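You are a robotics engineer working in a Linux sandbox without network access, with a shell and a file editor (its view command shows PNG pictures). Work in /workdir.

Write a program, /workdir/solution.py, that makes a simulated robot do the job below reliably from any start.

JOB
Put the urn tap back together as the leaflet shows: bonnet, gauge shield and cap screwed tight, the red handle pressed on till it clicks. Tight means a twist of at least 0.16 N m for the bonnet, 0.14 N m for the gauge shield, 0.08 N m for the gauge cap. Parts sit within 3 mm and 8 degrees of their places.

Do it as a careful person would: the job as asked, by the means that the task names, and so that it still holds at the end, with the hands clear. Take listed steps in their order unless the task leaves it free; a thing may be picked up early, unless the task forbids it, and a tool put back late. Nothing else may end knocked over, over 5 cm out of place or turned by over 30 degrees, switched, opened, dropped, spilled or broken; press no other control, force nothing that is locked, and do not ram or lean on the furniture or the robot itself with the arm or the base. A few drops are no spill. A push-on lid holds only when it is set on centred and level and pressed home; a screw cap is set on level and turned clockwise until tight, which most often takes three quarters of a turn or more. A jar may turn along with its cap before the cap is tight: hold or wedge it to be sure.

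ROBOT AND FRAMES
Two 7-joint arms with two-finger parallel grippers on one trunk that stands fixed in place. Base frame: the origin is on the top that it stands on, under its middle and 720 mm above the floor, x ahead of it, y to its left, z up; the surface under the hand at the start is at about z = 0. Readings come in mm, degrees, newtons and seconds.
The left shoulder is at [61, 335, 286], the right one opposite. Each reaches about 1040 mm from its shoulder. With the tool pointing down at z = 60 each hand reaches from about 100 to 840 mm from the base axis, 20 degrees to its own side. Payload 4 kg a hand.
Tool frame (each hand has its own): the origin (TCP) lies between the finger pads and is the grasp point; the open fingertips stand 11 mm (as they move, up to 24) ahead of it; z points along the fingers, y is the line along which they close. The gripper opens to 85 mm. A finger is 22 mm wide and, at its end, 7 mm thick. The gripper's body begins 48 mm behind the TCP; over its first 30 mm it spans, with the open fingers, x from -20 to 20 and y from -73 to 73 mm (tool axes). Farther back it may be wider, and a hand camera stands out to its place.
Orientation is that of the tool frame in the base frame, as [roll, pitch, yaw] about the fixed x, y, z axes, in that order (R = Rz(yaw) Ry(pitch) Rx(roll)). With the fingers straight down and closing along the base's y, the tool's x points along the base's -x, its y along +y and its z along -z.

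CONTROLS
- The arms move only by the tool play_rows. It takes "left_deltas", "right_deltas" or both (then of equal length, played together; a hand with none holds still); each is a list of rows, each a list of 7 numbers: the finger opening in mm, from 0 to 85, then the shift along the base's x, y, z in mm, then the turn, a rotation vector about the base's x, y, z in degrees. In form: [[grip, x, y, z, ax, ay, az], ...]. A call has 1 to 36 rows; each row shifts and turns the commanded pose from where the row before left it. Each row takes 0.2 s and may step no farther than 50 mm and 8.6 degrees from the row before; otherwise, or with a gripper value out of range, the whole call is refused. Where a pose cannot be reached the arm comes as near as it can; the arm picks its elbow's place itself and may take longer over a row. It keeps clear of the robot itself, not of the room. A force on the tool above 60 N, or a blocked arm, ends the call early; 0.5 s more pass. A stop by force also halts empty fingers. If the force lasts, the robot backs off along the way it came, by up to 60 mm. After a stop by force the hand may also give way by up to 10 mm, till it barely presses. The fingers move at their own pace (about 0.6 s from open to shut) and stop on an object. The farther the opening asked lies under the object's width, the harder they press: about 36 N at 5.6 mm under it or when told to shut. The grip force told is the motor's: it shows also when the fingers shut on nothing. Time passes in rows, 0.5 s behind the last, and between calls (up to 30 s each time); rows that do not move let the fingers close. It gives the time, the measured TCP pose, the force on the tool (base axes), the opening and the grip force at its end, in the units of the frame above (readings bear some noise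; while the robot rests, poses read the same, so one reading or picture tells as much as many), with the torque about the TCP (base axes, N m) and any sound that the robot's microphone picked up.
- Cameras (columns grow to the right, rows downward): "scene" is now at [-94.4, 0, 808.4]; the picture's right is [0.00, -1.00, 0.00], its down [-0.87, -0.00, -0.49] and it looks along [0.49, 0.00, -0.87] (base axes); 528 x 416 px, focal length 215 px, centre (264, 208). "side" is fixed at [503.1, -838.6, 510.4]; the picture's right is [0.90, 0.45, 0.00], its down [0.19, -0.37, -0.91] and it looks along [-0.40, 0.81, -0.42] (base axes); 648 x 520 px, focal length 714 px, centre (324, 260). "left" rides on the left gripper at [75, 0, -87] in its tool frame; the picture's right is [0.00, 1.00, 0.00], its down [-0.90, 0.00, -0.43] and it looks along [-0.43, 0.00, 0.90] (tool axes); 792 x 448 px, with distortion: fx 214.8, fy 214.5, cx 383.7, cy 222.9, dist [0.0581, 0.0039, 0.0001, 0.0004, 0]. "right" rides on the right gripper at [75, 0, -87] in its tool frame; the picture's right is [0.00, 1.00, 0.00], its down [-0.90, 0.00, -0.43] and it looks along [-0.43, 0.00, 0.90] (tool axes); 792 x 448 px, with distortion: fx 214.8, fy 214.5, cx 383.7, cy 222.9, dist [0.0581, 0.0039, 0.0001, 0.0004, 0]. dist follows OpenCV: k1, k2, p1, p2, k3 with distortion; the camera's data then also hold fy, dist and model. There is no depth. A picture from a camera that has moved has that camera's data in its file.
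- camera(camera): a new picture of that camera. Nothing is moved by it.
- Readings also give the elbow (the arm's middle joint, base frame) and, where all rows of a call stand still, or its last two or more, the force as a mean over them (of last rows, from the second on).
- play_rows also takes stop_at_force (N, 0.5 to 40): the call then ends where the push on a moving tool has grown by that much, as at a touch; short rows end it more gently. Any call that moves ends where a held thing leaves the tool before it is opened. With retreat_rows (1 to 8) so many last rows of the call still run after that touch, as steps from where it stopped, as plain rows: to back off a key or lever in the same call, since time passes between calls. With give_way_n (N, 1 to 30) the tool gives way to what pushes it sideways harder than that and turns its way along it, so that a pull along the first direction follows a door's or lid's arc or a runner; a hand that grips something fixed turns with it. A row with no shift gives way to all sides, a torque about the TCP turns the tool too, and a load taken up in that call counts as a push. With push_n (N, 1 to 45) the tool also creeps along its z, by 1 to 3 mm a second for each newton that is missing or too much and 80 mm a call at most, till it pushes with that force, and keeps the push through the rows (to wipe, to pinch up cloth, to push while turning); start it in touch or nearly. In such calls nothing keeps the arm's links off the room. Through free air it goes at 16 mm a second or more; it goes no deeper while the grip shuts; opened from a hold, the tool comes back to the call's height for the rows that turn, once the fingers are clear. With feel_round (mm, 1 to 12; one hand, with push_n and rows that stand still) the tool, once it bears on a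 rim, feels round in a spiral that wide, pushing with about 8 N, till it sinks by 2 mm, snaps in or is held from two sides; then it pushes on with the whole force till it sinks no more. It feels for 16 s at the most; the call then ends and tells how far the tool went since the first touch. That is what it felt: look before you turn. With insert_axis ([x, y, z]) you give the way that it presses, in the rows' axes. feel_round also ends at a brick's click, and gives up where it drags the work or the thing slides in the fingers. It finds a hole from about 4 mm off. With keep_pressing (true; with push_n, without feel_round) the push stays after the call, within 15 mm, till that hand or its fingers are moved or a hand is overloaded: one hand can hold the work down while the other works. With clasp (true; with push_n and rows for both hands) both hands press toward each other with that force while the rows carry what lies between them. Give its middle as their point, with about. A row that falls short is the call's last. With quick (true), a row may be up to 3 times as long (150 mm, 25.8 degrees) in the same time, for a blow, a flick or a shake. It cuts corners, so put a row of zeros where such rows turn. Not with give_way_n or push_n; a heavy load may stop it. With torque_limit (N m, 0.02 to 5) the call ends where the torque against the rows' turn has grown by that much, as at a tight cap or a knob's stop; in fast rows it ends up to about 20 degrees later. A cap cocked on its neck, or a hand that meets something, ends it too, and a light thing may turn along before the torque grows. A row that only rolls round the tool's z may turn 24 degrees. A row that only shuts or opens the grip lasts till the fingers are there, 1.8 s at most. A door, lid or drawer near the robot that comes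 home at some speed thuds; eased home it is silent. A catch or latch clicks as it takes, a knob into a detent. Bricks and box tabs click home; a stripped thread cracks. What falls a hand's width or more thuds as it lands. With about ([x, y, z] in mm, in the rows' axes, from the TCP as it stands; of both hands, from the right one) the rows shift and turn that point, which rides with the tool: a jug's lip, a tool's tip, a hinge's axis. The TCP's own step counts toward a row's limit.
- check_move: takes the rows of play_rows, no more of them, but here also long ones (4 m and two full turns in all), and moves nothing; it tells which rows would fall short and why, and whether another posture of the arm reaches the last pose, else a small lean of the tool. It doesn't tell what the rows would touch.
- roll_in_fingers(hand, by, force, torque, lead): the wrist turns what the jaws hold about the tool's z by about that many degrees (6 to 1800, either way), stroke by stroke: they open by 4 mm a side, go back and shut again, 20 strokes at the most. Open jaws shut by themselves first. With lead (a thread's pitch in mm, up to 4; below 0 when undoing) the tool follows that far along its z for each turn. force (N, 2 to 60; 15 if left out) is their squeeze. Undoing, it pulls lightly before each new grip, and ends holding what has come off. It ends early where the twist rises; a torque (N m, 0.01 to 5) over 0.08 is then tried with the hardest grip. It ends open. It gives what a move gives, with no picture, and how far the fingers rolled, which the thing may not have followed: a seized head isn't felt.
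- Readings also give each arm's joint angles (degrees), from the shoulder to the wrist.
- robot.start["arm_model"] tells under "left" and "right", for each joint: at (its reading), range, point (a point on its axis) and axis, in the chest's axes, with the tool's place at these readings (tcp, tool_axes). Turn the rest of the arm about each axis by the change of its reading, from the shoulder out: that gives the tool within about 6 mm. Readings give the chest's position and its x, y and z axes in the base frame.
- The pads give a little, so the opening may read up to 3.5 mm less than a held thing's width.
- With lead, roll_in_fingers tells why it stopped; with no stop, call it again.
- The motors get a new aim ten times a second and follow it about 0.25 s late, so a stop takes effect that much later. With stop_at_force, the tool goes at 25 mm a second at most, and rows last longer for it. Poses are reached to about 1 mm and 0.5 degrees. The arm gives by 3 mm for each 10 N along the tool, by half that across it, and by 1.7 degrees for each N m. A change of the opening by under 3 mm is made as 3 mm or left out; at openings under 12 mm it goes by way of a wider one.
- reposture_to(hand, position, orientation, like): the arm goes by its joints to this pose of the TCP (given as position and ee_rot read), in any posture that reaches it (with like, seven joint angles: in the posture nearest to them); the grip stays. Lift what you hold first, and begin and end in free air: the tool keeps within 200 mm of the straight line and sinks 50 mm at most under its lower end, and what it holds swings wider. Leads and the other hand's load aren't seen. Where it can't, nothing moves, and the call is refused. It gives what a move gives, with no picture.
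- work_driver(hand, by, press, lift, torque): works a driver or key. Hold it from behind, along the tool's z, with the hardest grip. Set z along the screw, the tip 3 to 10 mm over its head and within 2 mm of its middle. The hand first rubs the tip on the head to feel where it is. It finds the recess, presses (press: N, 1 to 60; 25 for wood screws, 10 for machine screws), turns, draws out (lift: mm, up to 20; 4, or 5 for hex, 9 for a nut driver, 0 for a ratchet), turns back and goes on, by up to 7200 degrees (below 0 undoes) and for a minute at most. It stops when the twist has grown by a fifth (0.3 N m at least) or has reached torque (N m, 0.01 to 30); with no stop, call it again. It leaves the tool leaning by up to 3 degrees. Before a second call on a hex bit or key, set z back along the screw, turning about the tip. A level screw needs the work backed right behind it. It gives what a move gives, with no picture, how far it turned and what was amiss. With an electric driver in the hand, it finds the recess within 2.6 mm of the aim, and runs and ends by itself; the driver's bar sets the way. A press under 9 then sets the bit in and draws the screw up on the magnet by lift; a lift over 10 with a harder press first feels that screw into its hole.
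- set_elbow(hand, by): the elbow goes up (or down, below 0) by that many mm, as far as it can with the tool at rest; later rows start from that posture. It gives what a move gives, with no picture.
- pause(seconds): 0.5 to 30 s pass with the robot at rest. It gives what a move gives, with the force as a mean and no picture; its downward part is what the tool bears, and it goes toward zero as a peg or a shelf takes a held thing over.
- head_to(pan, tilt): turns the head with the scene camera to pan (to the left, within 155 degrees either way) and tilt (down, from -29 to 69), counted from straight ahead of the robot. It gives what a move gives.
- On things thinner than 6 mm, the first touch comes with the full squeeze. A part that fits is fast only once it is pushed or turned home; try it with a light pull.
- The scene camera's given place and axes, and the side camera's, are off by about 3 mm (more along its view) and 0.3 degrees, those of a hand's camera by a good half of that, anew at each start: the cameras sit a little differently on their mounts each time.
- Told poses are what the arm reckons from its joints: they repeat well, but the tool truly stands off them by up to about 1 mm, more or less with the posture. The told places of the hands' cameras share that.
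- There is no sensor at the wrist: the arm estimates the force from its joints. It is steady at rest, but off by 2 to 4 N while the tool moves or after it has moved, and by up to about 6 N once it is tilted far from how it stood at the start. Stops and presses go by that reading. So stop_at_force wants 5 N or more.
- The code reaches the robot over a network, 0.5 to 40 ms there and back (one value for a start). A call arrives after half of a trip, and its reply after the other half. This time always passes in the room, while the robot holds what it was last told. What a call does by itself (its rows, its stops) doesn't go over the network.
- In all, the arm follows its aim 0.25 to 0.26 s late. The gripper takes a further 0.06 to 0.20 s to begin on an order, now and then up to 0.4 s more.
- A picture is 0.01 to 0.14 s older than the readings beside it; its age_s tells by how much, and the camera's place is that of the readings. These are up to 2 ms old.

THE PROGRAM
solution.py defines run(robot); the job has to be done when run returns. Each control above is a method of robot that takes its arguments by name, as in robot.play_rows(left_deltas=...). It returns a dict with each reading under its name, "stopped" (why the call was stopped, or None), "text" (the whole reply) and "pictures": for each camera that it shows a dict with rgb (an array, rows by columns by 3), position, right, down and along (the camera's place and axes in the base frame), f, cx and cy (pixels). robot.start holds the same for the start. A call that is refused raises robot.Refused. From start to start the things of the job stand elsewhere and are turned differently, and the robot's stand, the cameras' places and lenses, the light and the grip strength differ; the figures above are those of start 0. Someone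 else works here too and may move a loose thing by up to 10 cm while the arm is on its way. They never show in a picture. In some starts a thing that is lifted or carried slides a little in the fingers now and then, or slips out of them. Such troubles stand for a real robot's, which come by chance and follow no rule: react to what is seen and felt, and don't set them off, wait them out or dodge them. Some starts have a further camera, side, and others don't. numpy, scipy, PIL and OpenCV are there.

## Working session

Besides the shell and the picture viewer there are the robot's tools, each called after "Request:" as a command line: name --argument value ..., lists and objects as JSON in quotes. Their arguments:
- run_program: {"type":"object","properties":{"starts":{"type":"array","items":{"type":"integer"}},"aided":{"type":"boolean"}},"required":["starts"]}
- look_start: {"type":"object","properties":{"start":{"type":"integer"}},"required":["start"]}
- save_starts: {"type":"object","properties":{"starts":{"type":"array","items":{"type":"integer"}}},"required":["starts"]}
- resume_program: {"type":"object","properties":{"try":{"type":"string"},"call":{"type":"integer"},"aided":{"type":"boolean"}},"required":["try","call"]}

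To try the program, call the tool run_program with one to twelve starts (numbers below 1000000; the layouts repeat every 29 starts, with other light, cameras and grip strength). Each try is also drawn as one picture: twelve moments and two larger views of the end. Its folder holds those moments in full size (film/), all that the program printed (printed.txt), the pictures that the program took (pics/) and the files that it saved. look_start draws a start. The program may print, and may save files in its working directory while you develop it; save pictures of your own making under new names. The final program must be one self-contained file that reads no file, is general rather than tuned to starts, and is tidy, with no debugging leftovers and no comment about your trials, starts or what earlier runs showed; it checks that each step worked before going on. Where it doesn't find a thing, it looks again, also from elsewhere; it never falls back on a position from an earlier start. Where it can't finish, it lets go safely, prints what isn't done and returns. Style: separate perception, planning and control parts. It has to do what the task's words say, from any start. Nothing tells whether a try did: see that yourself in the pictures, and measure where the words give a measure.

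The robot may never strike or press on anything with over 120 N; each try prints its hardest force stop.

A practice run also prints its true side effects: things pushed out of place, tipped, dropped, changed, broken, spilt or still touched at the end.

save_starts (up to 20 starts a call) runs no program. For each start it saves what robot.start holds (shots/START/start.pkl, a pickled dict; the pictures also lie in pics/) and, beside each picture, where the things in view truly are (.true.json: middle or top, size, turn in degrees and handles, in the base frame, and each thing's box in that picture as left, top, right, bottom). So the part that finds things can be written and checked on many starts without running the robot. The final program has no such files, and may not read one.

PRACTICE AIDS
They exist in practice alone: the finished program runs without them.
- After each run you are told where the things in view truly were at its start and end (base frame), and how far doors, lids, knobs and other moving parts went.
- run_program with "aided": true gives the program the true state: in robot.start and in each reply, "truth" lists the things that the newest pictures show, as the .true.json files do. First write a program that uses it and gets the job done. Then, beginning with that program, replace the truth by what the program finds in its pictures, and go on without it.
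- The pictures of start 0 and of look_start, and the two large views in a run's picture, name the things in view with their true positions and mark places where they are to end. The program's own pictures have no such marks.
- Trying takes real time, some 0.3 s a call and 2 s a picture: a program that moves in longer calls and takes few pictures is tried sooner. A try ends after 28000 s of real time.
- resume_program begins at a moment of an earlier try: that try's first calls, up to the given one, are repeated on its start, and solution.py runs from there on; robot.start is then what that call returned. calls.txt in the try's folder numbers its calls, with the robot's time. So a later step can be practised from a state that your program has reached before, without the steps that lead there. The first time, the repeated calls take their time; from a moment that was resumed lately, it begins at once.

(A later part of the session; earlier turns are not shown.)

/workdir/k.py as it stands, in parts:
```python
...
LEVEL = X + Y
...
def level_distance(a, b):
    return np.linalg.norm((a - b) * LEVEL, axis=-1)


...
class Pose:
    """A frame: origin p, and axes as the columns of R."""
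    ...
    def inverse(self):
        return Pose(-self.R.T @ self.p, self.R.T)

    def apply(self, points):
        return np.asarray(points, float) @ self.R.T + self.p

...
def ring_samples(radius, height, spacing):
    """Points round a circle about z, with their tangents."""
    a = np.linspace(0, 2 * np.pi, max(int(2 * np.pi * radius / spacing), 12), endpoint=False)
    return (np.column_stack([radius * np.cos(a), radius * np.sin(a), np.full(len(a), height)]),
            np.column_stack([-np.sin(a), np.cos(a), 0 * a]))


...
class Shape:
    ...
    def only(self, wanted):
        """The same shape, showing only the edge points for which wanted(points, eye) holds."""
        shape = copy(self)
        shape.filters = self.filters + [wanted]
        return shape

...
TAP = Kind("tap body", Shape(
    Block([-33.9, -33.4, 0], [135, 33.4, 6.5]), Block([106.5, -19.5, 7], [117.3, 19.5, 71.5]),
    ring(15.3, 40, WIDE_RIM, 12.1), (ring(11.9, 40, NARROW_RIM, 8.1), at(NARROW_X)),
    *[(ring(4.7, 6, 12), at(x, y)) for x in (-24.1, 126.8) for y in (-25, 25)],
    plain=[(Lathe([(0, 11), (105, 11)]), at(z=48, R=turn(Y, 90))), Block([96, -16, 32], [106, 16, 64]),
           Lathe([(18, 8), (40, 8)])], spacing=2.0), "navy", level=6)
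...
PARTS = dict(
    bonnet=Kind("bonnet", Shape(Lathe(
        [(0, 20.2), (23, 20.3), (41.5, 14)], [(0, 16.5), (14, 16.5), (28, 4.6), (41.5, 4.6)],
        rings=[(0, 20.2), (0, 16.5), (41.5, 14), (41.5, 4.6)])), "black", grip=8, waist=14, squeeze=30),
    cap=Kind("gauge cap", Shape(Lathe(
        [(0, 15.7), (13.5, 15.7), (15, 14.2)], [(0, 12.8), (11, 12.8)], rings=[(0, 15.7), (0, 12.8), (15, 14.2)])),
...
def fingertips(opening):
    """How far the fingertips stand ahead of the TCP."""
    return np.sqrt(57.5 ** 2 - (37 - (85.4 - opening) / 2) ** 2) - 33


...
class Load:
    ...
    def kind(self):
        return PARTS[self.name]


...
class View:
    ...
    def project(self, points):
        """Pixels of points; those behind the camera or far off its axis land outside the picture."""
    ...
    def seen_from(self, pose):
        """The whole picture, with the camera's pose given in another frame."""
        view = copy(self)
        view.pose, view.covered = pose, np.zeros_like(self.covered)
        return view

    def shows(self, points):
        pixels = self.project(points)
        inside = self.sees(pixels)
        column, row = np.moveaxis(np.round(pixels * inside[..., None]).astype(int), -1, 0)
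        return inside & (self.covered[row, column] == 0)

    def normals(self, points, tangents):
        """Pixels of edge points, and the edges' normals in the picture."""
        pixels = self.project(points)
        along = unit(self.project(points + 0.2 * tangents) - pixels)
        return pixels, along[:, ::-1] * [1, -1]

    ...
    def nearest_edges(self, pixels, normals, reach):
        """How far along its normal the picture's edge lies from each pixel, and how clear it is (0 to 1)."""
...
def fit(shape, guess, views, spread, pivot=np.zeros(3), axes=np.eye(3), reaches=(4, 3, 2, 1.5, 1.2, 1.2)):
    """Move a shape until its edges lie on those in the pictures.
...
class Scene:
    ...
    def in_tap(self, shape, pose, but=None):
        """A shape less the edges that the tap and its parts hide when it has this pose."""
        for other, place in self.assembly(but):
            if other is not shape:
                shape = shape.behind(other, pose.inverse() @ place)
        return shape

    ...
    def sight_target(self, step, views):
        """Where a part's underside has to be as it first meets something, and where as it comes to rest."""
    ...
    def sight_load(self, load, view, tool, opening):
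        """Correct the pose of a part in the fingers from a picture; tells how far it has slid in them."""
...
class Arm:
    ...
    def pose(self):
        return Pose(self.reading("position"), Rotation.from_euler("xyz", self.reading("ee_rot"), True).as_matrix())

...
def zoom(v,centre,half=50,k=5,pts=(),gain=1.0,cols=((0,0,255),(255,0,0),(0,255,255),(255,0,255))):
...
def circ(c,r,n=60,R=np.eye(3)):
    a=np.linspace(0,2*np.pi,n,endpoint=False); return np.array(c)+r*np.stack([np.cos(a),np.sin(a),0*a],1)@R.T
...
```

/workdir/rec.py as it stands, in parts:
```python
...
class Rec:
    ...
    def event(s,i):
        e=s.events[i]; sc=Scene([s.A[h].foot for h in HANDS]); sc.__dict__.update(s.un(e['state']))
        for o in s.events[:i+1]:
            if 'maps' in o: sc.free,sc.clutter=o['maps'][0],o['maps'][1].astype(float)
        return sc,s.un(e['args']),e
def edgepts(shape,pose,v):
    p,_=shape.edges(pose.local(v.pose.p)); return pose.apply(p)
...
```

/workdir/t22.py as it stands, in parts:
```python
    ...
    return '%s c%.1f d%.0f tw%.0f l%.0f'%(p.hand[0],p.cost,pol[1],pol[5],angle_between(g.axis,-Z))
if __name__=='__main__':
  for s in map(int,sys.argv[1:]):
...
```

```bash
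cd /workdir && cat > tr.sh <<'EOF'
#!/bin/sh
# tr.sh run start : events only
f=$(ls -d runs/$(printf %03d $1)_start${2:-*})/trace.txt
grep -E "TROUBLE|SIGHT|MATCH|>>|REFUSED|check_move|roll|stopped|thud|snap|push_n|SURVEY" $f | cut -c1-${3:-190}
EOF
sh tr.sh 28 0 | sed -n '1,200p'
```

```text
  4   21.9 >> survey 
 34   57.9 E0 SURVEY 15.7s tap (array([265.7,  23. ,   0. ]), np.float64(-90.6)) block [284.3 162.4   0.1]
 34   57.9 >> assemble =================== cup
 39   89.2 >> take left cost 3.2 lean 0
 40   89.2 E1 SIGHT 0.2s cup [ 188.5 -318.6   11.2] tilt 0 yaw 0 TRUE [189.0, -318.0, 11.0] tilt 0 (n40)
 42   91.6 E2 SIGHT 0.2s cup [ 188.6 -318.6   11.5] tilt 0 yaw 0 TRUE [189.0, -318.0, 11.0] tilt 0 (n42)
 52  102.1 E3 SIGHT_LOAD 0.0s cup slid 0.0 held [ 0.2  0.  38.8] ax [ -0.1  -0.  -57.3] | [ 189.3 -318.7   59.1] tilt 0 yaw -0 TRUE [189.0, -319.0, 59.0] tilt 0 (n52)
 56  108.9 >> lower 
 59  111.1 E4 SIGHT_LOAD 0.0s cup slid 0.0 held [ 0.2  0.  38.8] ax [ -0.1  -0.  -57.3] | [265.9  23.2 109.6] tilt 0 yaw 29 TRUE [266.0, 24.0, 109.0] tilt 0 (n59)
 59  111.1 E5 SIGHT_TARGET 0.1s meets [265.7  23.7  72.9] rests [265.7  23.7  59.4] tap [265.6  23.4   1. ]
 69  119.6 E6 SIGHT_LOAD 0.0s cup slid 0.0 held [ 0.2  0.  38.8] ax [ -0.1  -0.  -57.3] | [265.9  23.3  69.9] tilt 0 yaw 29 TRUE [266.0, 24.0, 70.0] tilt 0 (n69)
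 70  120.6 >> inspect 
 77  125.1 E7 MATCH_IN_TAP 0.1s score 0.78 col 0.69 off [ 0.6 -0.4 -0. ] | [266.1  23.1  69.5] tilt 1 yaw -91 TRUE [266.0, 24.0, 69.0] tilt 0 (n77)
 77  125.1 >> assemble =================== stem
 87  152.8 >> take right cost 0.9 lean 0
 88  152.8 E8 SIGHT 0.0s stem [199.8 213.8  26.2] tilt 0 yaw 0 TRUE [200.0, 214.0, 26.0] tilt 0 (n88)
 90  155.2 E9 SIGHT 0.1s stem [199.8 213.8  26.4] tilt 0 yaw 0 TRUE [200.0, 214.0, 26.0] tilt 0 (n90)
100  165.6 E10 SIGHT_LOAD 0.1s stem slid 0.0 held [ 0.2  0.  54. ] ax [  0.1  -0.  -57.3] | [200.3 213.2  75.2] tilt 0 yaw 0 TRUE [200.0, 214.0, 75.0] tilt 0 (n100)
104  170.8 >> lower 
107  172.8 E11 SIGHT_LOAD 0.1s stem slid 0.0 held [ 0.2  0.  54. ] ax [  0.1  -0.  -57.3] | [266.2  22.3 133.6] tilt 0 yaw -15 TRUE [267.0, 23.0, 134.0] tilt 0 (n107)
107  172.8 E12 SIGHT_TARGET 0.2s meets [266.1  24.2  80.1] rests [266.1  24.2  66.6] tap [265.4  24.    0.5]
113  179.7 r play (3, array([-0.3, -0.1, -7.8])) {'stop_at_force': 6.0} -> [266.2  24.4 134. ] F [ 1.2 -0.5 -1.4] w 7.9 35.7 q [33, 32, -39, 108, 26, 49, -25] stopped in row 3 (right hand): 
114  185.3 r play (3, array([0., 0., 0.])) {'push_n': 10, 'feel_round': 3} -> [264.6  26.4 119.2] F [-1.6 -1.8 21.6] w 7.9 35.3 q [33, 34, -38, 108, 26, 47, -26] stopped in row 3 (right hand
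115  185.3 E13 SIGHT_LOAD 0.1s stem slid 0.0 held [ 0.2  0.  54. ] ax [  0.1  -0.  -57.3] | [264.4  26.8  91.5] tilt 1 yaw -15 TRUE [265.0, 28.0, 103.0] tilt 6 (n115)
116  186.4 >> inspect 
123  191.1 E14 MATCH_IN_TAP 0.1s score 0.17 col 0.64 off [-1.6  0.4  1.7] | [263.5  24.3  93.9] tilt 1 yaw -91 TRUE [265.0, 29.0, 106.0] tilt 0 (n123)
123  191.1 >> assemble =================== spring
130  214.1 >> take left cost 0.8 lean 0
131  214.1 E15 SIGHT 0.1s spring [101.  -91.7   8.3] tilt 0 yaw -0 TRUE [101.0, -91.0, 8.0] tilt 0 (n131)
133  216.8 E16 SIGHT 0.1s spring [100.9 -91.8   8.5] tilt 0 yaw 0 TRUE [101.0, -91.0, 8.0] tilt 0 (n133)
143  227.6 E17 SIGHT_LOAD 0.0s spring slid 1.9 held [-0.3  0.1 27.1] ax [  5.2   0.  -57.1] | [100.4 -93.1  59.7] tilt 5 yaw -0 TRUE [101.0, -92.0, 58.0] tilt 0 (n143)
147  233.2 >> lower 
150  235.2 E18 SIGHT_LOAD 0.0s spring slid 0.0 held [-0.3  0.1 27.1] ax [  5.2   0.  -57.1] | [265.   22.4 154.5] tilt 0 yaw 45 TRUE [265.0, 23.0, 153.0] tilt 5 (n150)
150  235.2 E19 SIGHT_TARGET 0.2s meets [265.1  28.7 118.8] rests [265.1  28.7  85.8] tap [266.   23.3   0.8]
157  243.8 l play (3, array([-0.6,  0.1, -8.7])) {'stop_at_force': 6.0} -> [264.   30.7 124.3] F [-0.3  0.3  2.2] w 15.1 35.9 q [28, 24, -35, 122, 24, 35, -19] stopped in row 3 (left hand): 
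158  250.8 l play (3, array([0., 0., 0.])) {'push_n': 10, 'feel_round': 3} -> [264.   30.  117.2] F [-1.1  0.8  1.8] w 15.1 36.0 q [28, 25, -35, 122, 25, 34, -19] stopped in row 3 (left hand
159  251.9 l play (1, array([ 0.1,  0.3, -2.2])) {'stop_at_force': 6.0} -> [263.9  30.2 118. ] F [-1.2  1.5  3.8] w 15.1 35.7 q [28, 25, -35, 122, 24, 34, -19] stopped in row 1 (left hand): 
160  258.5 l play (3, array([0., 0., 0.])) {'push_n': 10, 'feel_round': 3} -> [262.8  30.2 100.4] F [0.6 0.3 5.6] w 15.5 35.9 q [28, 27, -34, 124, 26, 30, -19] stopped in row 3 (left hand): 
161  258.5 E20 SIGHT_LOAD 0.0s spring slid 0.0 held [-0.3  0.1 27.1] ax [  5.2   0.  -57.1] | [263.3  27.7  81.4] tilt 2 yaw 44 TRUE [261.0, 33.0, 102.0] tilt 1 (n161)
162  260.0 >> inspect 
167  262.9 E21 MATCH_IN_TAP 0.1s score 0.27 col 0.11 off [ 2.5  0.3 -1.8] | [268.4  23.7  90. ] tilt 0 yaw -91 TRUE [297.0, 93.0, 7.0] tilt 90 (n167)
167  262.9 >> assemble =================== bonnet
172  270.5 >> take left cost 0.7 lean 0
173  270.5 E22 SIGHT 0.2s bonnet [178.8 -99.3  20.8] tilt 0 yaw -0 TRUE [179.0, -99.0, 21.0] tilt 0 (n173)
175  272.7 E23 SIGHT 0.2s bonnet [178.8 -99.4  20.6] tilt 0 yaw 0 TRUE [179.0, -99.0, 21.0] tilt 0 (n175)
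185  282.9 E24 SIGHT_LOAD 0.1s bonnet slid 0.0 held [-0.2 -0.  30.8] ax [ -0.   -0.  -57.3] | [ 177.4 -100.2   68.6] tilt 0 yaw -0 TRUE [178.0, -99.0, 69.0] tilt 0 (n185)
189  288.4 >> lower 
192  290.4 E25 SIGHT_LOAD 0.1s bonnet slid 0.0 held [-0.2 -0.  30.8] ax [ -0.   -0.  -57.3] | [265.4  22.  166.4] tilt 0 yaw -31 TRUE [265.0, 22.0, 167.0] tilt 0 (n192)
192  290.4 E26 SIGHT_TARGET 0.2s meets [265.4  22.7  81.6] rests [265.7  23.6  70.6] tap [265.6  23.2   1.1]
204  303.9 l play (1, array([ 0.1, -0.3, -2.9])) {'stop_at_force': 6.0} -> [265.6  23.5 101. ] F [-1.   1.2  2. ] w 40.0 31.3 q [30, 31, -36, 117, 28, 40, -23] stopped in row 1 (left hand): 
205  303.9 E27 SIGHT_LOAD 0.1s bonnet slid 0.0 held [-0.2 -0.  30.8] ax [ -0.   -0.  -57.3] | [265.5  23.7  90.9] tilt 0 yaw -31 TRUE [266.0, 24.0, 91.0] tilt 0 (n205)
206  327.8 l roll  {'by': 400, 'force': 30, 'torque': 0.3, 'lead': 2} -> [265.9  23.1  98.9] F [ 0.   0.5 -0.1] w 59.8 0.1 q [10, 53, -76, 117, 60, 64, 166]   400.0
207  371.9 l roll  {'by': 400, 'force': 30, 'torque': 0.3, 'lead': 2} -> [265.5  23.2  97.7] F [-0.6  1.   0.3] w 59.8 0.0 q [27, 33, -41, 117, 33, 41, 53]   400.0
208  401.8 l roll  {'by': 400, 'force': 30, 'torque': 0.3, 'lead': 2} -> [266.   23.2  96.6] F [-0.7  0.   0. ] w 58.7 0.0 q [20, 37, -50, 117, 41, 44, 83] the twist at the wrist rose to the
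209  414.1 l roll  {'by': 400, 'force': 30, 'torque': 0.3, 'lead': 2} -> [265.6  23.1  96.5] F [-0.9  0.4  0.9] w 58.7 0.0 q [21, 37, -50, 117, 41, 45, 83] the twist at the wrist rose to the
209  414.1 >> inspect 
216  421.5 E28 MATCH_IN_TAP 0.1s score 0.75 col 0.85 off [ 0.3 -0.1 -0.9] | [265.7  23.4  85.2] tilt 1 yaw -91 TRUE [266.0, 24.0, 85.0] tilt 0 (n216)
216  421.5 >> assemble =================== handle
225  445.3 >> take right cost 5.7 lean 50
226  445.3 E29 SIGHT 0.1s handle [220.9  79.8   8.3] tilt 99 yaw -13 TRUE [218.0, 79.0, 9.0] tilt 99 (n226)
228  447.2 E30 SIGHT 0.1s handle [220.5  79.9   8.7] tilt 99 yaw -13 TRUE [218.0, 79.0, 9.0] tilt 99 (n228)
237  457.4 >> set_down 
238  457.4 E31 SIGHT_LOAD 0.1s handle slid 0.0 held [13.   0.   4.4] ax [-29.5   0.   49.1] | [186.   86.7  38.8] tilt 99 yaw -13 TRUE [184.0, 86.0, 39.0] tilt 99 (n238)
242  460.1 E32 SIGHT_LOAD 0.1s handle slid 0.0 held [13.   0.   4.4] ax [-29.5   0.   49.1] | [169.5 129.   42.8] tilt 98 yaw -13 TRUE [168.0, 129.0, 43.0] tilt 99 (n242)
258  493.2 >> take left cost 2.6 lean 40
259  493.2 E33 SIGHT 0.1s handle [168.5 129.4   8.6] tilt 99 yaw -16 TRUE [169.0, 130.0, 9.0] tilt 99 (n259)
261  495.1 E34 SIGHT 0.2s handle [168.7 129.3   8.9] tilt 99 yaw -16 TRUE [169.0, 130.0, 9.0] tilt 99 (n261)
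270  505.3 >> set_down 
271  505.3 E35 SIGHT_LOAD 0.1s handle slid 0.0 held [-10.   -0.   29.3] ax [ 49.    0.  -29.7] | [195.3 121.7  46.6] tilt 99 yaw -16 TRUE [195.0, 123.0, 47.0] tilt 99 (n271)
276  513.8 E36 SIGHT_LOAD 0.1s handle slid 0.0 held [-10.   -0.   29.3] ax [ 49.    0.  -29.7] | [168.5 161.9  59.7] tilt 0 yaw -46 TRUE [168.0, 162.0, 60.0] tilt 1 (n276)
291  545.3 >> take right cost 0.8 lean 0
292  545.3 E37 SIGHT 0.1s handle [170.7 159.7  24.5] tilt 0 yaw -47 TRUE [170.0, 160.0, 25.0] tilt 0 (n292)
294  547.4 E38 SIGHT 0.1s handle [170.4 159.7  24. ] tilt 0 yaw -47 TRUE [170.0, 160.0, 25.0] tilt 0 (n294)
304  557.6 E39 SIGHT_LOAD 0.1s handle slid 0.0 held [ 0.   0.  44.8] ax [ -0.3  -0.  -57.3] | [169.  158.5  70.3] tilt 0 yaw -47 TRUE [169.0, 159.0, 71.0] tilt 0 (n304)
308  563.1 >> lower 
311  565.1 E40 SIGHT_LOAD 0.1s handle slid 0.0 held [ 0.   0.  44.8] ax [ -0.3  -0.  -57.3] | [264.2  22.3 169.4] tilt 0 yaw -90 TRUE [264.0, 23.0, 170.0] tilt 0 (n311)
311  565.1 E41 SIGHT_TARGET 0.2s meets [265.5  22.9 118.3] rests [265.5  22.9 109.3] tap [265.7  23.7   0.3]
320  573.1 E42 SIGHT_LOAD 0.1s handle slid 1.0 held [ 0.5  0.  44.2] ax [ -1.5  -0.  -57.3] | [265.6  23.9 135.1] tilt 1 yaw -90 TRUE [265.0, 24.0, 136.0] tilt 0 (n320)
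338  597.3 !! TROUBLE in assemble it does not click
338  597.3 >> recover 
339  598.5 >> set_down 
340  598.5 E43 SIGHT_LOAD 0.1s handle slid 4.0 held [ 1.   0.  40.6] ax [ -3.4  -0.  -57.2] | [264.9  23.3 154.7] tilt 3 yaw -91 TRUE [265.0, 24.0, 153.0] tilt 1 (n340)
343  602.1 !! TROUBLE in set_down the hand fell short of where it was sent
343  602.1 !! TROUBLE in recover the hand fell short of where it was sent
    raise Trouble(stopped or "the hand fell short of where it was sent")
```

```bash
cd /workdir && awk '$1>=104 && $1<=116 || $1>=340' runs/028_start0/trace.txt | cut -c1-260 | head -28; cat > t30.py <<'EOF'
from rec import *
R=Rec(28); ims=[]
for i in (11,13,17,18):
    sc,a,e=R.event(i)
    load,v,tool,op=a; sc.sight_load(load,v,tool,op); P=tool@load.pose
    ims.append(zoom(v,P.apply(load.kind.middle),(45,60),4,[edgepts(load.kind.shape,P,v)[::2]]))
sc,(step,views),e=R.event(12); m,r=sc.sight_target(step,views)
for v in views:
    P=Pose(m*LEVEL+(57.5+sc.tap.p[2])*Z)
    ims.append(zoom(v,m,(30,40),6,[edgepts(PARTS['cup'].shape,P,v)[::2],edgepts(TAP.shape,sc.tap,v)]))
sc,(n,g,views),e=R.event(14)
for v in views: ims.append(zoom(v,g.p+25*Z,(45,60),4))
cv2.imwrite('v/a.png',np.vstack([np.hstack(ims[:4]),np.hstack((ims[4:]+ims)[:4])]))
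EOF
python3 t30.py
```

```text
      bonnet [179.6 -99.   21.1] tilt 0 yaw -0 TRUE [179.0, -99.0, 21.0] tilt 0 (n34)
      cap [ 247.3 -178.7    7.7] tilt 0 yaw -0 TRUE [247.0, -179.0, 8.0] tilt 0 (n34)
      cup [ 188.9 -318.3   11.1] tilt 0 yaw -0 TRUE [189.0, -318.0, 11.0] tilt 0 (n34)
      handle [218.2  78.5   8.9] tilt 99 yaw -16 TRUE [218.0, 79.0, 9.0] tilt 99 (n34)
      seal [ 193.7 -164.7    4.4] tilt 0 yaw 0 TRUE [194.0, -164.0, 4.0] tilt 0 (n34)
      stem [200.  213.7  26.3] tilt 0 yaw -0 TRUE [200.0, 214.0, 26.0] tilt 0 (n34)
      tube [283.9 137.5  54. ] tilt 0 yaw -91 TRUE [284.0, 138.0, 54.0] tilt 0 (n34)
      shield [403.9 322.2  13.8] tilt 93 yaw -158 TRUE [403.0, 322.0, 14.0] tilt 93 (n34)
      spring [ 99.3 -90.6   8. ] tilt 0 yaw -0 TRUE [101.0, -91.0, 8.0] tilt 0 (n34)
104  170.8 r play (2, array([0. , 0. , 8.8]))  -> [227.8 -42.2 161.9] F [ 1.1 -0.3  0. ] w 7.9 36.2 q [24, 21, -45, 119, 20, 48, -22]   
104  170.8 >> lower 
105  170.8 PIC 19 right
106  172.8 r play (7, array([38.3, 64.5,  0. ]))  -> [266.1  22.  161.3] F [ 0.9 -1.5 -0.1] w 7.9 35.2 q [31, 29, -41, 106, 23, 53, -23]   
107  172.8 PIC 20 right
107  172.8 E11 SIGHT_LOAD 0.1s stem slid 0.0 held [ 0.2  0.  54. ] ax [  0.1  -0.  -57.3] | [266.2  22.3 133.6] tilt 0 yaw -15 TRUE [267.0, 23.0, 134.0] tilt 0 (n107)
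107  172.8 E12 SIGHT_TARGET 0.2s meets [266.1  24.2  80.1] rests [266.1  24.2  66.6] tap [265.4  24.    0.5]
108  173.9 r play (1, array([-0.2,  1.8,  0. ]))  -> [266.2  24.1 161.4] F [ 1.3 -0.9 -0.1] w 7.9 35.7 q [31, 29, -41, 106, 24, 53, -23]   
109  175.4 r play (5, array([ -0.2,  -0.2, -12.4])) {'stop_at_force': 6.0} -> [266.6  24.1 149.3] F [ 1.1 -0.8 -0.4] w 7.9 36.0 q [32, 30, -40, 106, 24, 52, -24]   
110  176.6 r play (3, array([-0.5, -0.2, -6.5])) {'stop_at_force': 6.0} -> [265.3  24.3 142.9] F [ 1.4 -0.4  0.6] w 7.9 35.7 q [32, 31, -39, 107, 25, 50, -25]   
111  177.5 r play (2, array([ 0.5, -0.4, -3.2])) {'stop_at_force': 6.0} -> [265.8  23.  139.8] F [1.6 0.6 0.3] w 7.9 35.1 q [32, 31, -39, 107, 25, 50, -25]   
112  178.4 r play (2, array([ 0.1,  0.6, -3.2])) {'stop_at_force': 6.0} -> [266.3  24.  136.2] F [ 0.6 -0.2  1.6] w 7.9 36.0 q [33, 32, -39, 108, 26, 50, -25]   
113  179.7 r play (3, array([-0.3, -0.1, -7.8])) {'stop_at_force': 6.0} -> [266.2  24.4 134. ] F [ 1.2 -0.5 -1.4] w 7.9 35.7 q [33, 32, -39, 108, 26, 49, -25] stopped in row 3 (right hand): the force on the tool changed by as much as was asked; the   
114  185.3 r play (3, array([0., 0., 0.])) {'push_n': 10, 'feel_round': 3} -> [264.6  26.4 119.2] F [-1.6 -1.8 21.6] w 7.9 35.3 q [33, 34, -38, 108, 26, 47, -26] stopped in row 3 (right hand): it sank and bears again, or is held from two sides; the com  
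115  185.3 PIC 21 right
115  185.3 E13 SIGHT_LOAD 0.1s stem slid 0.0 held [ 0.2  0.  54. ] ax [  0.1  -0.  -57.3] | [264.4  26.8  91.5] tilt 1 yaw -15 TRUE [265.0, 28.0, 103.0] tilt 6 (n115)
116  186.4 r play (1, array([0., 0., 0.]))  -> [264.7  25.1 117.6] F [1.4 0.9 4.3] w 18.0 0.2 q [33, 34, -38, 108, 26, 47, -26]   
116  186.4 >> inspect 
340  598.5 PIC 54 right
```

View /workdir/v/a.png

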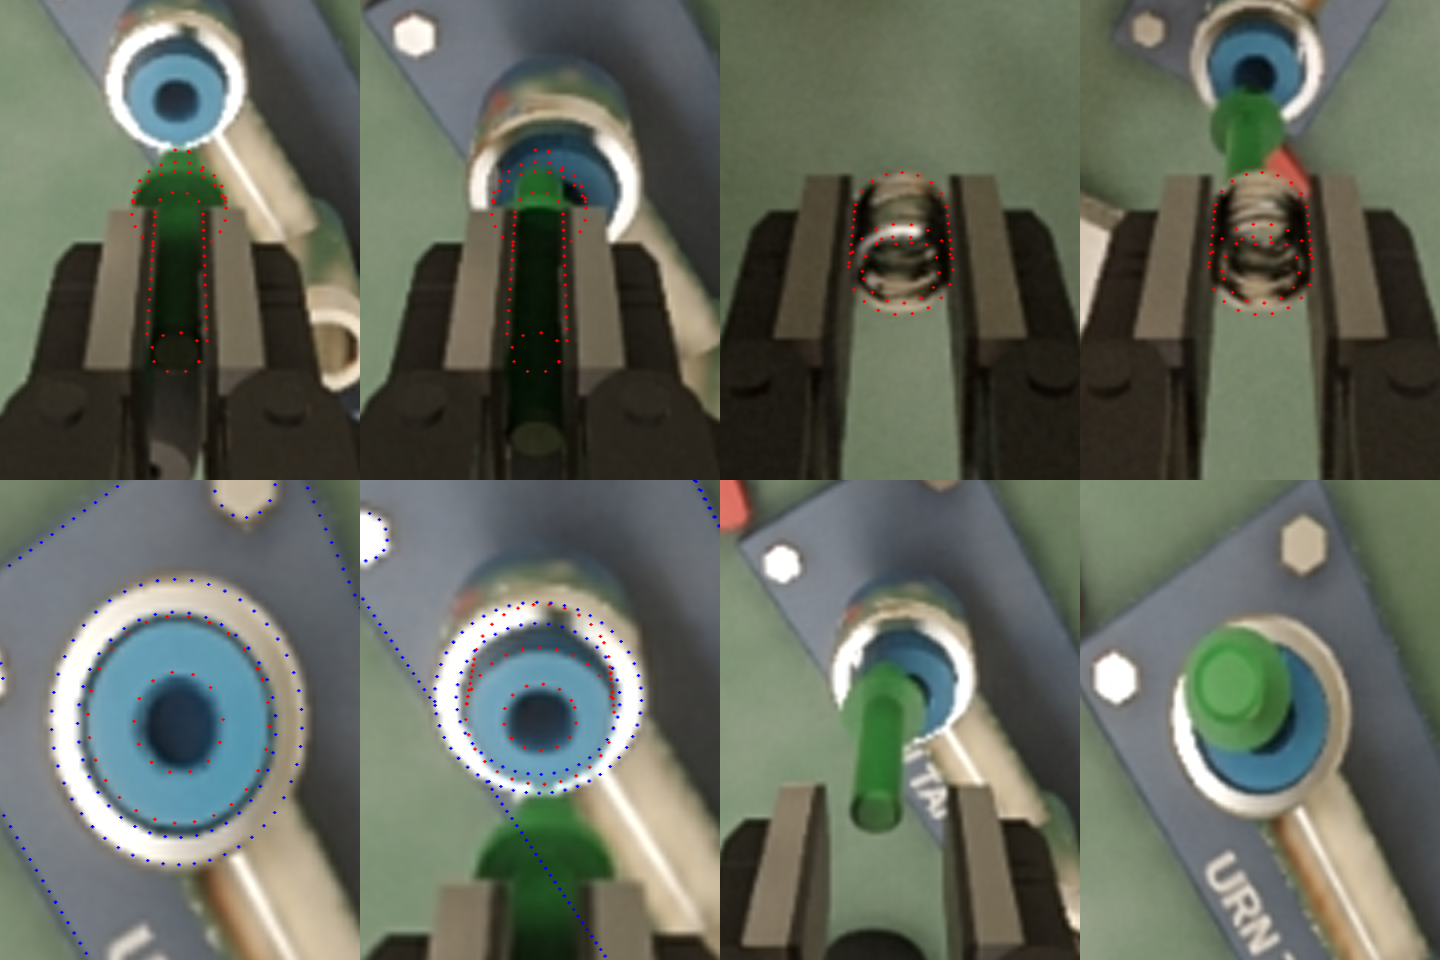

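```bash
cd /workdir && cat > solution.py <<'EOF'
import numpy as np
np.set_printoptions(precision=1, suppress=True, linewidth=220)
def run(robot):
    f = open('o.txt', 'w')
    aim = np.array(robot.start['right_position'])
    def p(d, n=1, still=0, **k):
        aim[:] += d
        r = robot.play_rows(right_deltas=[[0, *(np.array(d) / n).tolist(), 0, 0, 0]] * n + [[0] * 7] * still, **k)
        return np.array(r['right_position']) - aim
    def seq(tag, E): print(tag, file=f); print(np.array(E).T, file=f)
    seq('1mm', [p([0, 0, -1]) for _ in range(20)]); p([0, 0, 20], 2)
    seq('2mm', [p([0, 0, -2]) for _ in range(10)]); p([0, 0, 20], 2)
    seq('0.5mm', [p([0, 0, -.5]) for _ in range(30)]); p([0, 0, 15], 2)
    seq('2mm still4', [p([0, 0, -2], 1, 4) for _ in range(10)]); p([0, 0, 20], 2)
    seq('4mm in 8 rows', [p([0, 0, -4], 8) for _ in range(5)]); p([0, 0, 20], 2)
    seq('2mm guarded', [p([0, 0, -2], 1, stop_at_force=6) for _ in range(10)])
    seq('rest', [p([0, 0, 0], 1, 4) for _ in range(8)])
    seq('x .3', [p([.3, 0, 0]) for _ in range(10)])
    seq('y .3', [p([0, .3, 0]) for _ in range(10)])
EOF
```

```text
(no output)
```

Request:
resume_program --try "runs/028_start0" --call 108

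```text
start 0: the program ran to its end; ended at 284 s after 118 calls; force stops 0; side effects: tap stem is still touched; picture: runs/029_start0/film.png
truly, at the start (base frame, mm): seat cup middle [189.0, -318.0, 11.0], turned 25.0 degrees; valve stem middle [200.0, 214.0, 26.0], turned -23.0 degrees; valve spring middle [101.0, -91.0, 8.0], turned -131.0 degrees; gauge seal middle [194.0, -164.0, 4.0], turned -141.0 degrees; sight tube middle [284.0, 138.0, 54.0], turned -91.0 degrees; bonnet middle [179.0, -99.0, 21.0], turned -130.0 degrees; tap handle middle [218.0, 79.0, 9.0], turned 73.0 degrees; gauge shield middle [403.0, 322.0, 14.0], turned -158.0 degrees; gauge cap middle [247.0, -179.0, 8.0], turned 151.0 degrees; leaflet middle [489.0, -24.0, 133.0], turned -91.0 degrees; wash jet middle [303.0, -375.0, 17.0], turned -91.0 degrees; spacer bush middle [371.0, -367.0, 8.0], turned -91.0 degrees; wash jet middle [258.0, -374.0, 17.0], turned -91.0 degrees; wash jet middle [302.0, -419.0, 17.0], turned -91.0 degrees; wash jet middle [257.0, -418.0, 17.0], turned -91.0 degrees; wash jet middle [213.0, -373.0, 17.0], turned -91.0 degrees
truly, at the end (base frame, mm): seat cup middle [266.0, 24.0, 69.0], turned 53.0 degrees; valve stem middle [270.0, 28.0, 114.0], turned -39.0 degrees; valve spring middle [101.0, -91.0, 8.0], turned -131.0 degrees; gauge seal middle [194.0, -164.0, 4.0], turned -141.0 degrees; sight tube middle [284.0, 138.0, 54.0], turned -91.0 degrees; bonnet middle [179.0, -99.0, 21.0], turned -130.0 degrees; tap handle middle [218.0, 79.0, 9.0], turned 73.0 degrees; gauge shield middle [403.0, 322.0, 14.0], turned -158.0 degrees; gauge cap middle [247.0, -179.0, 8.0], turned 151.0 degrees; draining block middle [284.0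, 163.0, 9.0], turned -91.0 degrees; leaflet middle [489.0, -24.0, 133.0], turned -91.0 degrees; folded blue t-shirt middle [195.0, 578.0, 31.0], turned -89.0 degrees; folded blue t-shirt middle [196.0, 569.0, 10.0], turned -92.0 degrees; wash jet middle [258.0, -374.0, 17.0], turned -91.0 degrees; wash jet middle [303.0, -375.0, 17.0], turned -91.0 degrees; wash jet middle [213.0, -373.0, 17.0], turned -91.0 degrees
```

```bash
cd /workdir && cat runs/029*/o.txt; cat > t31.py <<'EOF'
from rec import *
R=Rec(28)
for il,it in ((4,5),(11,12),(25,26),(40,41)):
    sc,(step,views),e=R.event(it); m,r=sc.sight_target(step,views); print(step.part,'both',m)
    for v in views:
        if step.over=='cup':
            kind=PARTS['cup']; g=Pose(m*LEVEL+(57.5+sc.tap.p[2])*Z); top=sc.in_tap(kind.shape,g,'cup').only(lambda p,e:p[:,2]>10)
        else:
            g=sc.tap; top=sc.in_tap(TAP.shape,g).only(lambda p,e:(level_distance(p,0*X)<16)&(p[:,2]>50))
        f=fit(top,g,[v],(1,1,.01,0,0,0),reaches=(1.5,1.2,1.2)); print('   single',f.pose.p,f.score)
    sc,(load,v,tool,op),e=R.event(il); held=load.pose; kind=load.kind
    def free(points, eye):
        aside, ahead = abs(held.apply(points)[:, 1]), held.apply(points)[:, 2] - fingertips(op)
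        return aside < 0.3 * op if kind.soft else (aside < op / 2 - 1) | (ahead > 8)
    f=fit(kind.shape.only(free),held,[v.seen_from(tool.inverse()@v.pose)],(1,1,.01,.5,.5,0),reaches=(1.5,1.2,1.2))
    print('   load',held.p,f.pose.p,f.pose.axis*57.3,f.score,'world',(tool@f.pose).p, (tool@held).p, 'toolx',tool.R[:,0])
EOF
python3 t31.py
```

```text
1mm
[[-0.1  0.3  0.3  0.   0.1  0.2  0.3  0.4  0.2  0.4  0.3  0.3  0.2  0.3  0.2  0.3  0.5  0.3  0.1  0. ]
 [-0.1  0.1  0.1  0.   0.1  0.1  0.   0.  -0.1  0.2  0.1  0.1  0.1  0.   0.   0.   0.2  0.   0.4  0.2]
 [ 0.9  0.4  0.1  0.  -0.1 -0.1 -0.3 -0.2  0.8  0.2  0.1 -0.1 -0.2 -0.2 -0.4  0.7  0.2  0.1 -0.1 -0.1]]
2mm
[[ 0.2  0.1  0.4  0.7  0.7  0.4  0.6  0.4  0.2  0.5]
 [-0.1 -0.1 -0.1  0.3  0.2  0.   0.3  0.2  0.   0.2]
 [-0.1  0.3  0.  -0.3  0.4  0.2 -0.3  0.3 -0.1  0.4]]
0.5mm
[[ 0.1  0.   0.1 -0.1  0.  -0.2 -0.1 -0.1  0.  -0.1 -0.1  0.1  0.1  0.   0.   0.1  0.2 -0.2 -0.1  0.2  0.2  0.   0.   0.2  0.3  0.   0.1  0.   0.1  0.2]
 [ 0.2  0.1  0.1  0.   0.   0.   0.1  0.1  0.1  0.   0.   0.2  0.2  0.3  0.3  0.1  0.1  0.1  0.1  0.1  0.1  0.1  0.2  0.1  0.2  0.2  0.3  0.   0.1  0.2]
 [ 0.6  0.3  0.9  0.1  0.7  0.   0.6 -0.2  0.5 -0.2  0.4 -0.1  0.5  0.1  0.7 -0.2  0.4 -0.1  0.6 -0.2  0.5 -0.2  0.5 -0.2  0.5 -0.2  0.5 -0.1  0.6 -0.2]]
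2mm still4
[[ 0.7  0.6  0.8  0.7  0.6  0.4  0.7  1.1 -0.2 -0.1]
 [-0.1  0.   0.1 -0.1  0.2  0.4  0.4  0.5  0.4  0.4]
 [ 0.2  0.5  0.3  0.3  0.2  0.3  0.   0.2  0.   0.2]]
4mm in 8 rows
[[-0.2  0.3  0.4  0.2  0. ]
 [ 0.1  0.4  0.7 -0.1  0. ]
 [ 0.6 -0.5  0.2 -0.2  0.3]]
2mm guarded
[[ 0.7  0.6  0.6  0.5  0.8  0.5  0.4  0.4  0.2  0.2]
 [ 0.1 -0.3 -0.1 -0.2  0.  -0.1  0.2  0.   0.2  0.2]
 [-0.1 -0.2  0.   0.3 -0.2  0.   0.1  0.  -0.1 -0.5]]
rest
[[ 0.3  0.3  0.3  0.3  0.3  0.3  0.3  0.3]
 [ 0.1  0.1  0.1  0.1  0.1  0.1  0.1  0.1]
 [-0.3 -0.3 -0.3 -0.3 -0.3 -0.3 -0.3 -0.3]]
x .3
[[ 0.  -0.3  0.5  0.1 -0.2  0.6  0.1 -0.2  0.9  0.4]
 [ 0.1  0.1  0.1  0.1  0.1 -0.1 -0.1  0.  -0.1 -0.1]
 [-0.3 -0.3 -0.1 -0.1  0.  -0.1 -0.1 -0.1  0.1  0. ]]
y .3
[[ 0.4  0.4  0.4  0.4  0.3  0.3  0.5  0.5  0.5  0.4]
 [-0.4  0.5 -0.  -0.3  0.7 -0.4  0.6  0.2 -0.1  0.7]
 [ 0.  -0.3 -0.4 -0.3  0.  -0.1 -0.2 -0.2 -0.2 -0.2]]
cup both [265.73  23.67  72.87]
   single [265.73  23.68   0.98] 0.8837209302325582
   single [265.63  23.36   0.98] 0.896551724137931
   load [ 0.25  0.   38.84] [ 0.23  0.5  38.84] [ -0.37   0.1  -57.3 ] 0.5614035087719298 world [265.44  22.99  98.56] [265.88  23.22  98.56] toolx [ 0.49 -0.87  0.  ]
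stem both [266.07  24.22  80.1 ]
   single [266.33  24.48  57.97] 0.6097560975609756
   single [265.76  23.81  57.97] 0.7127659574468085
   load [ 0.17  0.   53.96] [-0.02  0.05 53.96] [ -0.01   0.13 -57.3 ] 0.45680044147462634 world [266.19  22.25 107.34] [266.25  22.44 107.34] toolx [0.51 0.86 0.01]
bonnet both [265.42  22.74  81.57]
   single [265.77  23.52   1.12] 0.8953488372093024
   single [265.58  23.32   1.12] 0.8548387096774194
   load [-0.23 -0.   30.84] [-0.42  0.08 30.84] [ -0.42  -0.03 -57.3 ] 0.7838594332700334 world [265.15  22.03 145.66] [265.32  21.9  145.66] toolx [ 0.49 -0.87  0.  ]
handle both [265.45  22.93 118.35]
   single [265.74  23.72   0.35] 0.0
   single [265.74  23.72   0.35] 0.0
   load [ 0.04  0.   44.76] [-0.09  0.36 44.76] [ -0.22  -0.02 -57.3 ] 0.586808933554789 world [264.42  22.12 144.74] [264.06  22.25 144.74] toolx [ 0.01  1.   -0.01]
```

```bash
cd /workdir && cat > t32.py <<'EOF'
from rec import *
R=Rec(28)
def ringfit(views,c,r,reach=2.0,keep=lambda P,v:np.ones(len(P),bool),pz=1.0):
    x=np.array([*c,r],float); x0=x.copy()
    for reach in (2.5,2,1.5,1.2,1.2):
        D=[]
        for v in views:
            p,t=ring_samples(x[3],0,.5); k=v.shows(p+x[:3])&keep(p+x[:3],v); u,n=v.normals(p[k]+x[:3],t[k]); o,w=v.nearest_edges(u,n,reach)
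            D.append((v,p[k]/x[3],u+o[:,None]*n,n,np.sqrt(w/(1+(o/.6)**2))))
        f=lambda y:np.concatenate([w*((v.project(d*y[3]+y[:3])-u)*n).sum(1) for v,d,u,n,w in D]+[[(y[2]-x0[2])/pz*.3]])
        s=least_squares(f,x); x=s.x
    return x,np.median(abs(s.fun))
if __name__=='__main__':
  sc,(step,views),e=R.event(12)
  for nm,c,r in (('bore',(266,24,80),4.7),('outer',(266,24,80),10.4),('rim in',(265.6,23.6,72.5),12.1),('rim out',(265.6,23.6,72.5),15.3)):
    print(nm,ringfit(views,c,r),[ringfit([v],c,r,pz=.001)[0] for v in views])
  sc,(step,views),e=R.event(5)
  for nm,c,r in (('rim in',(265.6,23.6,72.5),12.1),('rim out',(265.6,23.6,72.5),15.3)):
    print(nm,ringfit(views,c,r),[ringfit([v],c,r,pz=.001)[0] for v in views])
  sc,(n,views),e=R.event(2)
  for nm,c,r in (('bore',(188.6,-318.6,22.3),4.7),('outer',(188.6,-318.6,22.3),10.4)):
    print(nm,ringfit(views,c,r),[ringfit([v],c,r,pz=.001)[0] for v in views])
  ims=[zoom(v,(188.6,-318.6,15),(30,30),8,[circ((188.6,-318.6,22.3),10.6),circ((188.6,-318.6,22.3),5.2,20)]) for v in views]
  sc,(n,views),e=R.event(9)
  ims+=[zoom(v,(199.8,213.8,25),(30,30),8,[edgepts(PARTS['stem'].shape,sc.loose['stem'],v)[::2]]) for v in views[1:]]
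  cv2.imwrite('v/a.png',np.hstack(ims))
EOF
python3 t32.py
```

```text
bore (array([266.08,  24.04,  81.06,   4.68]), np.float64(0.17909077719450708)) [array([266.08,  24.03,  80.  ,   4.59]), array([265.79,  23.64,  80.  ,   4.87])]
outer (array([266.06,  24.54,  81.77,  10.59]), np.float64(0.34323414173236355)) [array([265.31,  24.56,  80.  ,  11.03]), array([265.97,  23.87,  80.  ,  10.33])]
rim in (array([265.56,  23.86,  74.1 ,  12.06]), np.float64(0.12177344014111248)) [array([265.52,  23.9 ,  72.5 ,  12.17]), array([265.23,  23.26,  72.5 ,  12.18])]
rim out (array([265.69,  23.82,  72.53,  15.48]), np.float64(0.17562553737256292)) [array([265.8 ,  23.73,  72.5 ,  15.54]), array([265.48,  23.94,  72.5 ,  15.37])]
rim in (array([265.55,  23.79,  71.93,  12.07]), np.float64(0.11163242075741028)) [array([265.59,  23.82,  72.5 ,  12.03]), array([265.55,  23.49,  72.5 ,  12.07])]
rim out (array([265.92,  23.65,  73.31,  15.35]), np.float64(0.19008652808574833)) [array([266.  ,  23.7 ,  72.5 ,  15.46]), array([265.63,  23.53,  72.5 ,  15.18])]
bore (array([ 188.69, -318.48,   22.52,    4.84]), np.float64(0.14202462626775225)) [array([ 188.81, -318.46,   22.3 ,    4.76]), array([ 188.6 , -318.35,   22.3 ,    4.92])]
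outer (array([ 188.59, -318.57,   22.48,   10.62]), np.float64(0.06482632449452884)) [array([ 188.56, -318.57,   22.3 ,   10.63]), array([ 188.65, -318.47,   22.3 ,   10.64])]
```

View /workdir/v/a.png

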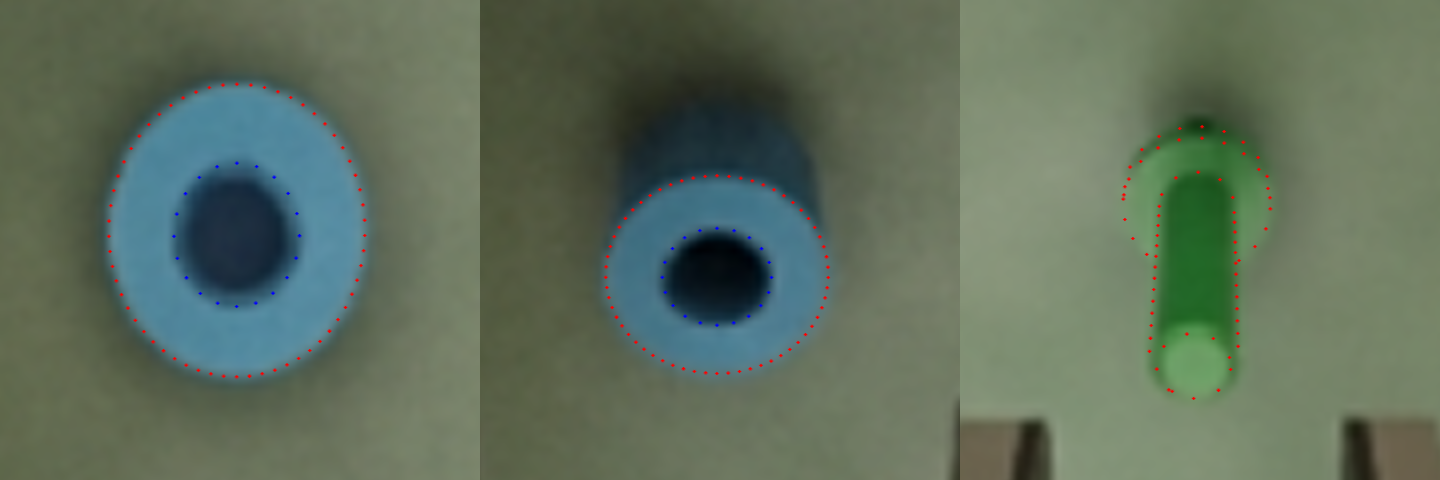

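```bash
cd /workdir && cat > solution.py <<'EOF'
import numpy as np
np.set_printoptions(precision=1, suppress=True, linewidth=220)
def run(robot):
    f = open('o.txt', 'w'); rng = np.random.default_rng(0)
    pos = np.array(robot.start['right_position']); home = pos.copy()
    def p(d, n=1, **k):
        r = robot.play_rows(right_deltas=[[0, *(np.array(d) / n).tolist(), 0, 0, 0]] * n, **k)
        pos[:] = r['right_position']
    for gain, lim, dz, n in ((0.5, 0.3, 1, 1), (0.5, 0.5, 1.5, 2), (0.35, 0.3, 1.5, 2), (0.5, 0.3, 1, 2)):
        print(gain, lim, dz, n, file=f)
        for t in range(5):
            goal = home + [*rng.uniform(-30, 30, 2), 30]
            p(goal - pos + [*rng.normal(0, .5, 2), 10], 3); p([0, 0, -10], 4); E = []
            for k in range(9):
                e = (goal - pos)[:2]; c = gain * e; c *= min(1, lim / max(np.hypot(*c), 1e-9))
                E.append(np.hypot(*e)); p([*c, -dz], n, stop_at_force=6)
            print(np.array(E), file=f)
EOF
```

```text
(no output)
```

Request:
resume_program --try "runs/028_start0" --call 108

```text
start 0: the program ran to its end; ended at 384 s after 220 calls; force stops 0; side effects: tap stem is still touched; picture: runs/030_start0/film.png
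truly, at the start (base frame, mm): seat cup middle [189.0, -318.0, 11.0], turned 25.0 degrees; valve stem middle [200.0, 214.0, 26.0], turned -23.0 degrees; valve spring middle [101.0, -91.0, 8.0], turned -131.0 degrees; gauge seal middle [194.0, -164.0, 4.0], turned -141.0 degrees; sight tube middle [284.0, 138.0, 54.0], turned -91.0 degrees; bonnet middle [179.0, -99.0, 21.0], turned -130.0 degrees; tap handle middle [218.0, 79.0, 9.0], turned 73.0 degrees; gauge shield middle [403.0, 322.0, 14.0], turned -158.0 degrees; gauge cap middle [247.0, -179.0, 8.0], turned 151.0 degrees; leaflet middle [489.0, -24.0, 133.0], turned -91.0 degrees; wash jet middle [303.0, -375.0, 17.0], turned -91.0 degrees; spacer bush middle [371.0, -367.0, 8.0], turned -91.0 degrees; wash jet middle [258.0, -374.0, 17.0], turned -91.0 degrees; wash jet middle [302.0, -419.0, 17.0], turned -91.0 degrees; wash jet middle [257.0, -418.0, 17.0], turned -91.0 degrees; wash jet middle [213.0, -373.0, 17.0], turned -91.0 degrees
truly, at the end (base frame, mm): seat cup middle [266.0, 24.0, 69.0], turned 53.0 degrees; valve stem middle [293.0, 22.0, 155.0], turned -39.0 degrees; valve spring middle [101.0, -91.0, 8.0], turned -131.0 degrees; gauge seal middle [194.0, -164.0, 4.0], turned -141.0 degrees; sight tube middle [284.0, 138.0, 54.0], turned -91.0 degrees; bonnet middle [179.0, -99.0, 21.0], turned -130.0 degrees; tap handle middle [218.0, 79.0, 9.0], turned 73.0 degrees; gauge shield middle [403.0, 322.0, 14.0], turned -158.0 degrees; gauge cap middle [247.0, -179.0, 8.0], turned 151.0 degrees; leaflet middle [489.0, -24.0, 133.0], turned -91.0 degrees; draining block middle [284.0, 163.0, 9.0], turned -91.0 degrees; folded blue t-shirt middle [195.0, 578.0, 31.0], turned -89.0 degrees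; folded blue t-shirt middle [196.0, 569.0, 10.0], turned -92.0 degrees; wash jet middle [303.0, -375.0, 17.0], turned -91.0 degrees; wash jet middle [258.0, -374.0, 17.0], turned -91.0 degrees; spacer bush middle [371.0, -367.0, 8.0], turned -91.0 degrees
```

```bash
cd /workdir && cat runs/030*/o.txt
```

```text
0.5 0.3 1 1
[0.6 0.7 0.9 0.5 0.7 0.7 0.  0.1 0.2]
[0.8 0.7 0.5 0.5 0.5 0.4 0.3 0.7 1. ]
[1.  0.6 0.7 1.  0.4 0.5 0.6 0.2 0.7]
[0.8 0.9 0.4 1.1 0.2 0.5 0.8 0.3 0.3]
[0.1 0.4 0.4 0.2 0.1 0.1 0.4 0.8 0.5]
0.5 0.5 1.5 2
[0.4 0.4 0.7 0.4 0.3 0.6 0.5 0.4 0.7]
[0.5 0.5 0.1 0.2 0.2 0.3 0.2 0.3 0.5]
[0.7 0.4 0.3 0.8 0.8 0.5 0.6 0.3 0.3]
[0.2 0.2 0.3 0.6 0.6 0.5 0.5 1.  0.2]
[0.8 0.9 0.5 0.7 0.7 0.4 0.6 0.5 0.3]
0.35 0.3 1.5 2
[0.6 0.6 0.7 0.7 0.2 0.3 0.4 0.4 0.3]
[0.9 0.9 1.1 0.3 0.2 0.3 0.4 0.5 0.8]
[0.5 1.  0.3 0.3 0.5 0.3 0.3 0.3 0.4]
[0.3 0.2 0.2 0.1 0.3 0.2 0.4 0.3 0.1]
[1.  0.3 0.7 0.8 0.6 0.8 0.5 0.3 0. ]
0.5 0.3 1 2
[0.7 0.8 0.8 0.8 0.6 0.6 0.8 0.4 0.6]
[1.  0.9 1.  0.4 0.6 0.6 0.4 0.2 0.4]
[0.7 0.5 0.6 0.5 0.7 0.7 0.5 0.6 0.2]
[0.9 1.  0.4 0.5 1.  0.9 0.9 0.4 1.1]
[1.7 1.6 1.5 1.  0.8 0.8 0.1 0.2 0.3]
```

```bash
cd /workdir && cat > solution.py <<'EOF'
import numpy as np
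np.set_printoptions(precision=1, suppress=True, linewidth=220)
def run(robot):
    f = open('o.txt', 'w')
    pos = np.array(robot.start['right_position']); home = pos.copy(); aim = pos.copy()
    def p(d, n=1, **k):
        aim[:] += d
        r = robot.play_rows(right_deltas=[[0, *(np.array(d) / n).tolist(), 0, 0, 0]] * n, **k)
        pos[:] = r['right_position']
    for dz, n, guard in ((1, 1, 1), (0.5, 1, 1), (0.5, 1, 0), (1, 4, 1), (2, 8, 1), (2, 1, 1)):
        print(dz, n, guard, file=f); rng = np.random.default_rng(0); A = []
        for t in range(4):
            goal = home + [*rng.uniform(-40, 40, 2), 30]
            p(goal - aim + [0, 0, 10], 3); p([0, 0, -10], 4); E = []
            for k in range(12):
                p([0, 0, -dz], n, **({'stop_at_force': 6} if guard else {})); E.append((pos - aim)[:2])
            E = np.array(E); print(E[:, 0], E[:, 1], file=f); A.append(E)
        A = np.array(A); print('mean %.2f %.2f sd within %.2f %.2f' % (*A.mean((0, 1)), *A.std(1).mean(0)), A.mean(1).ravel(), file=f)
EOF
```

```text
(no output)
```

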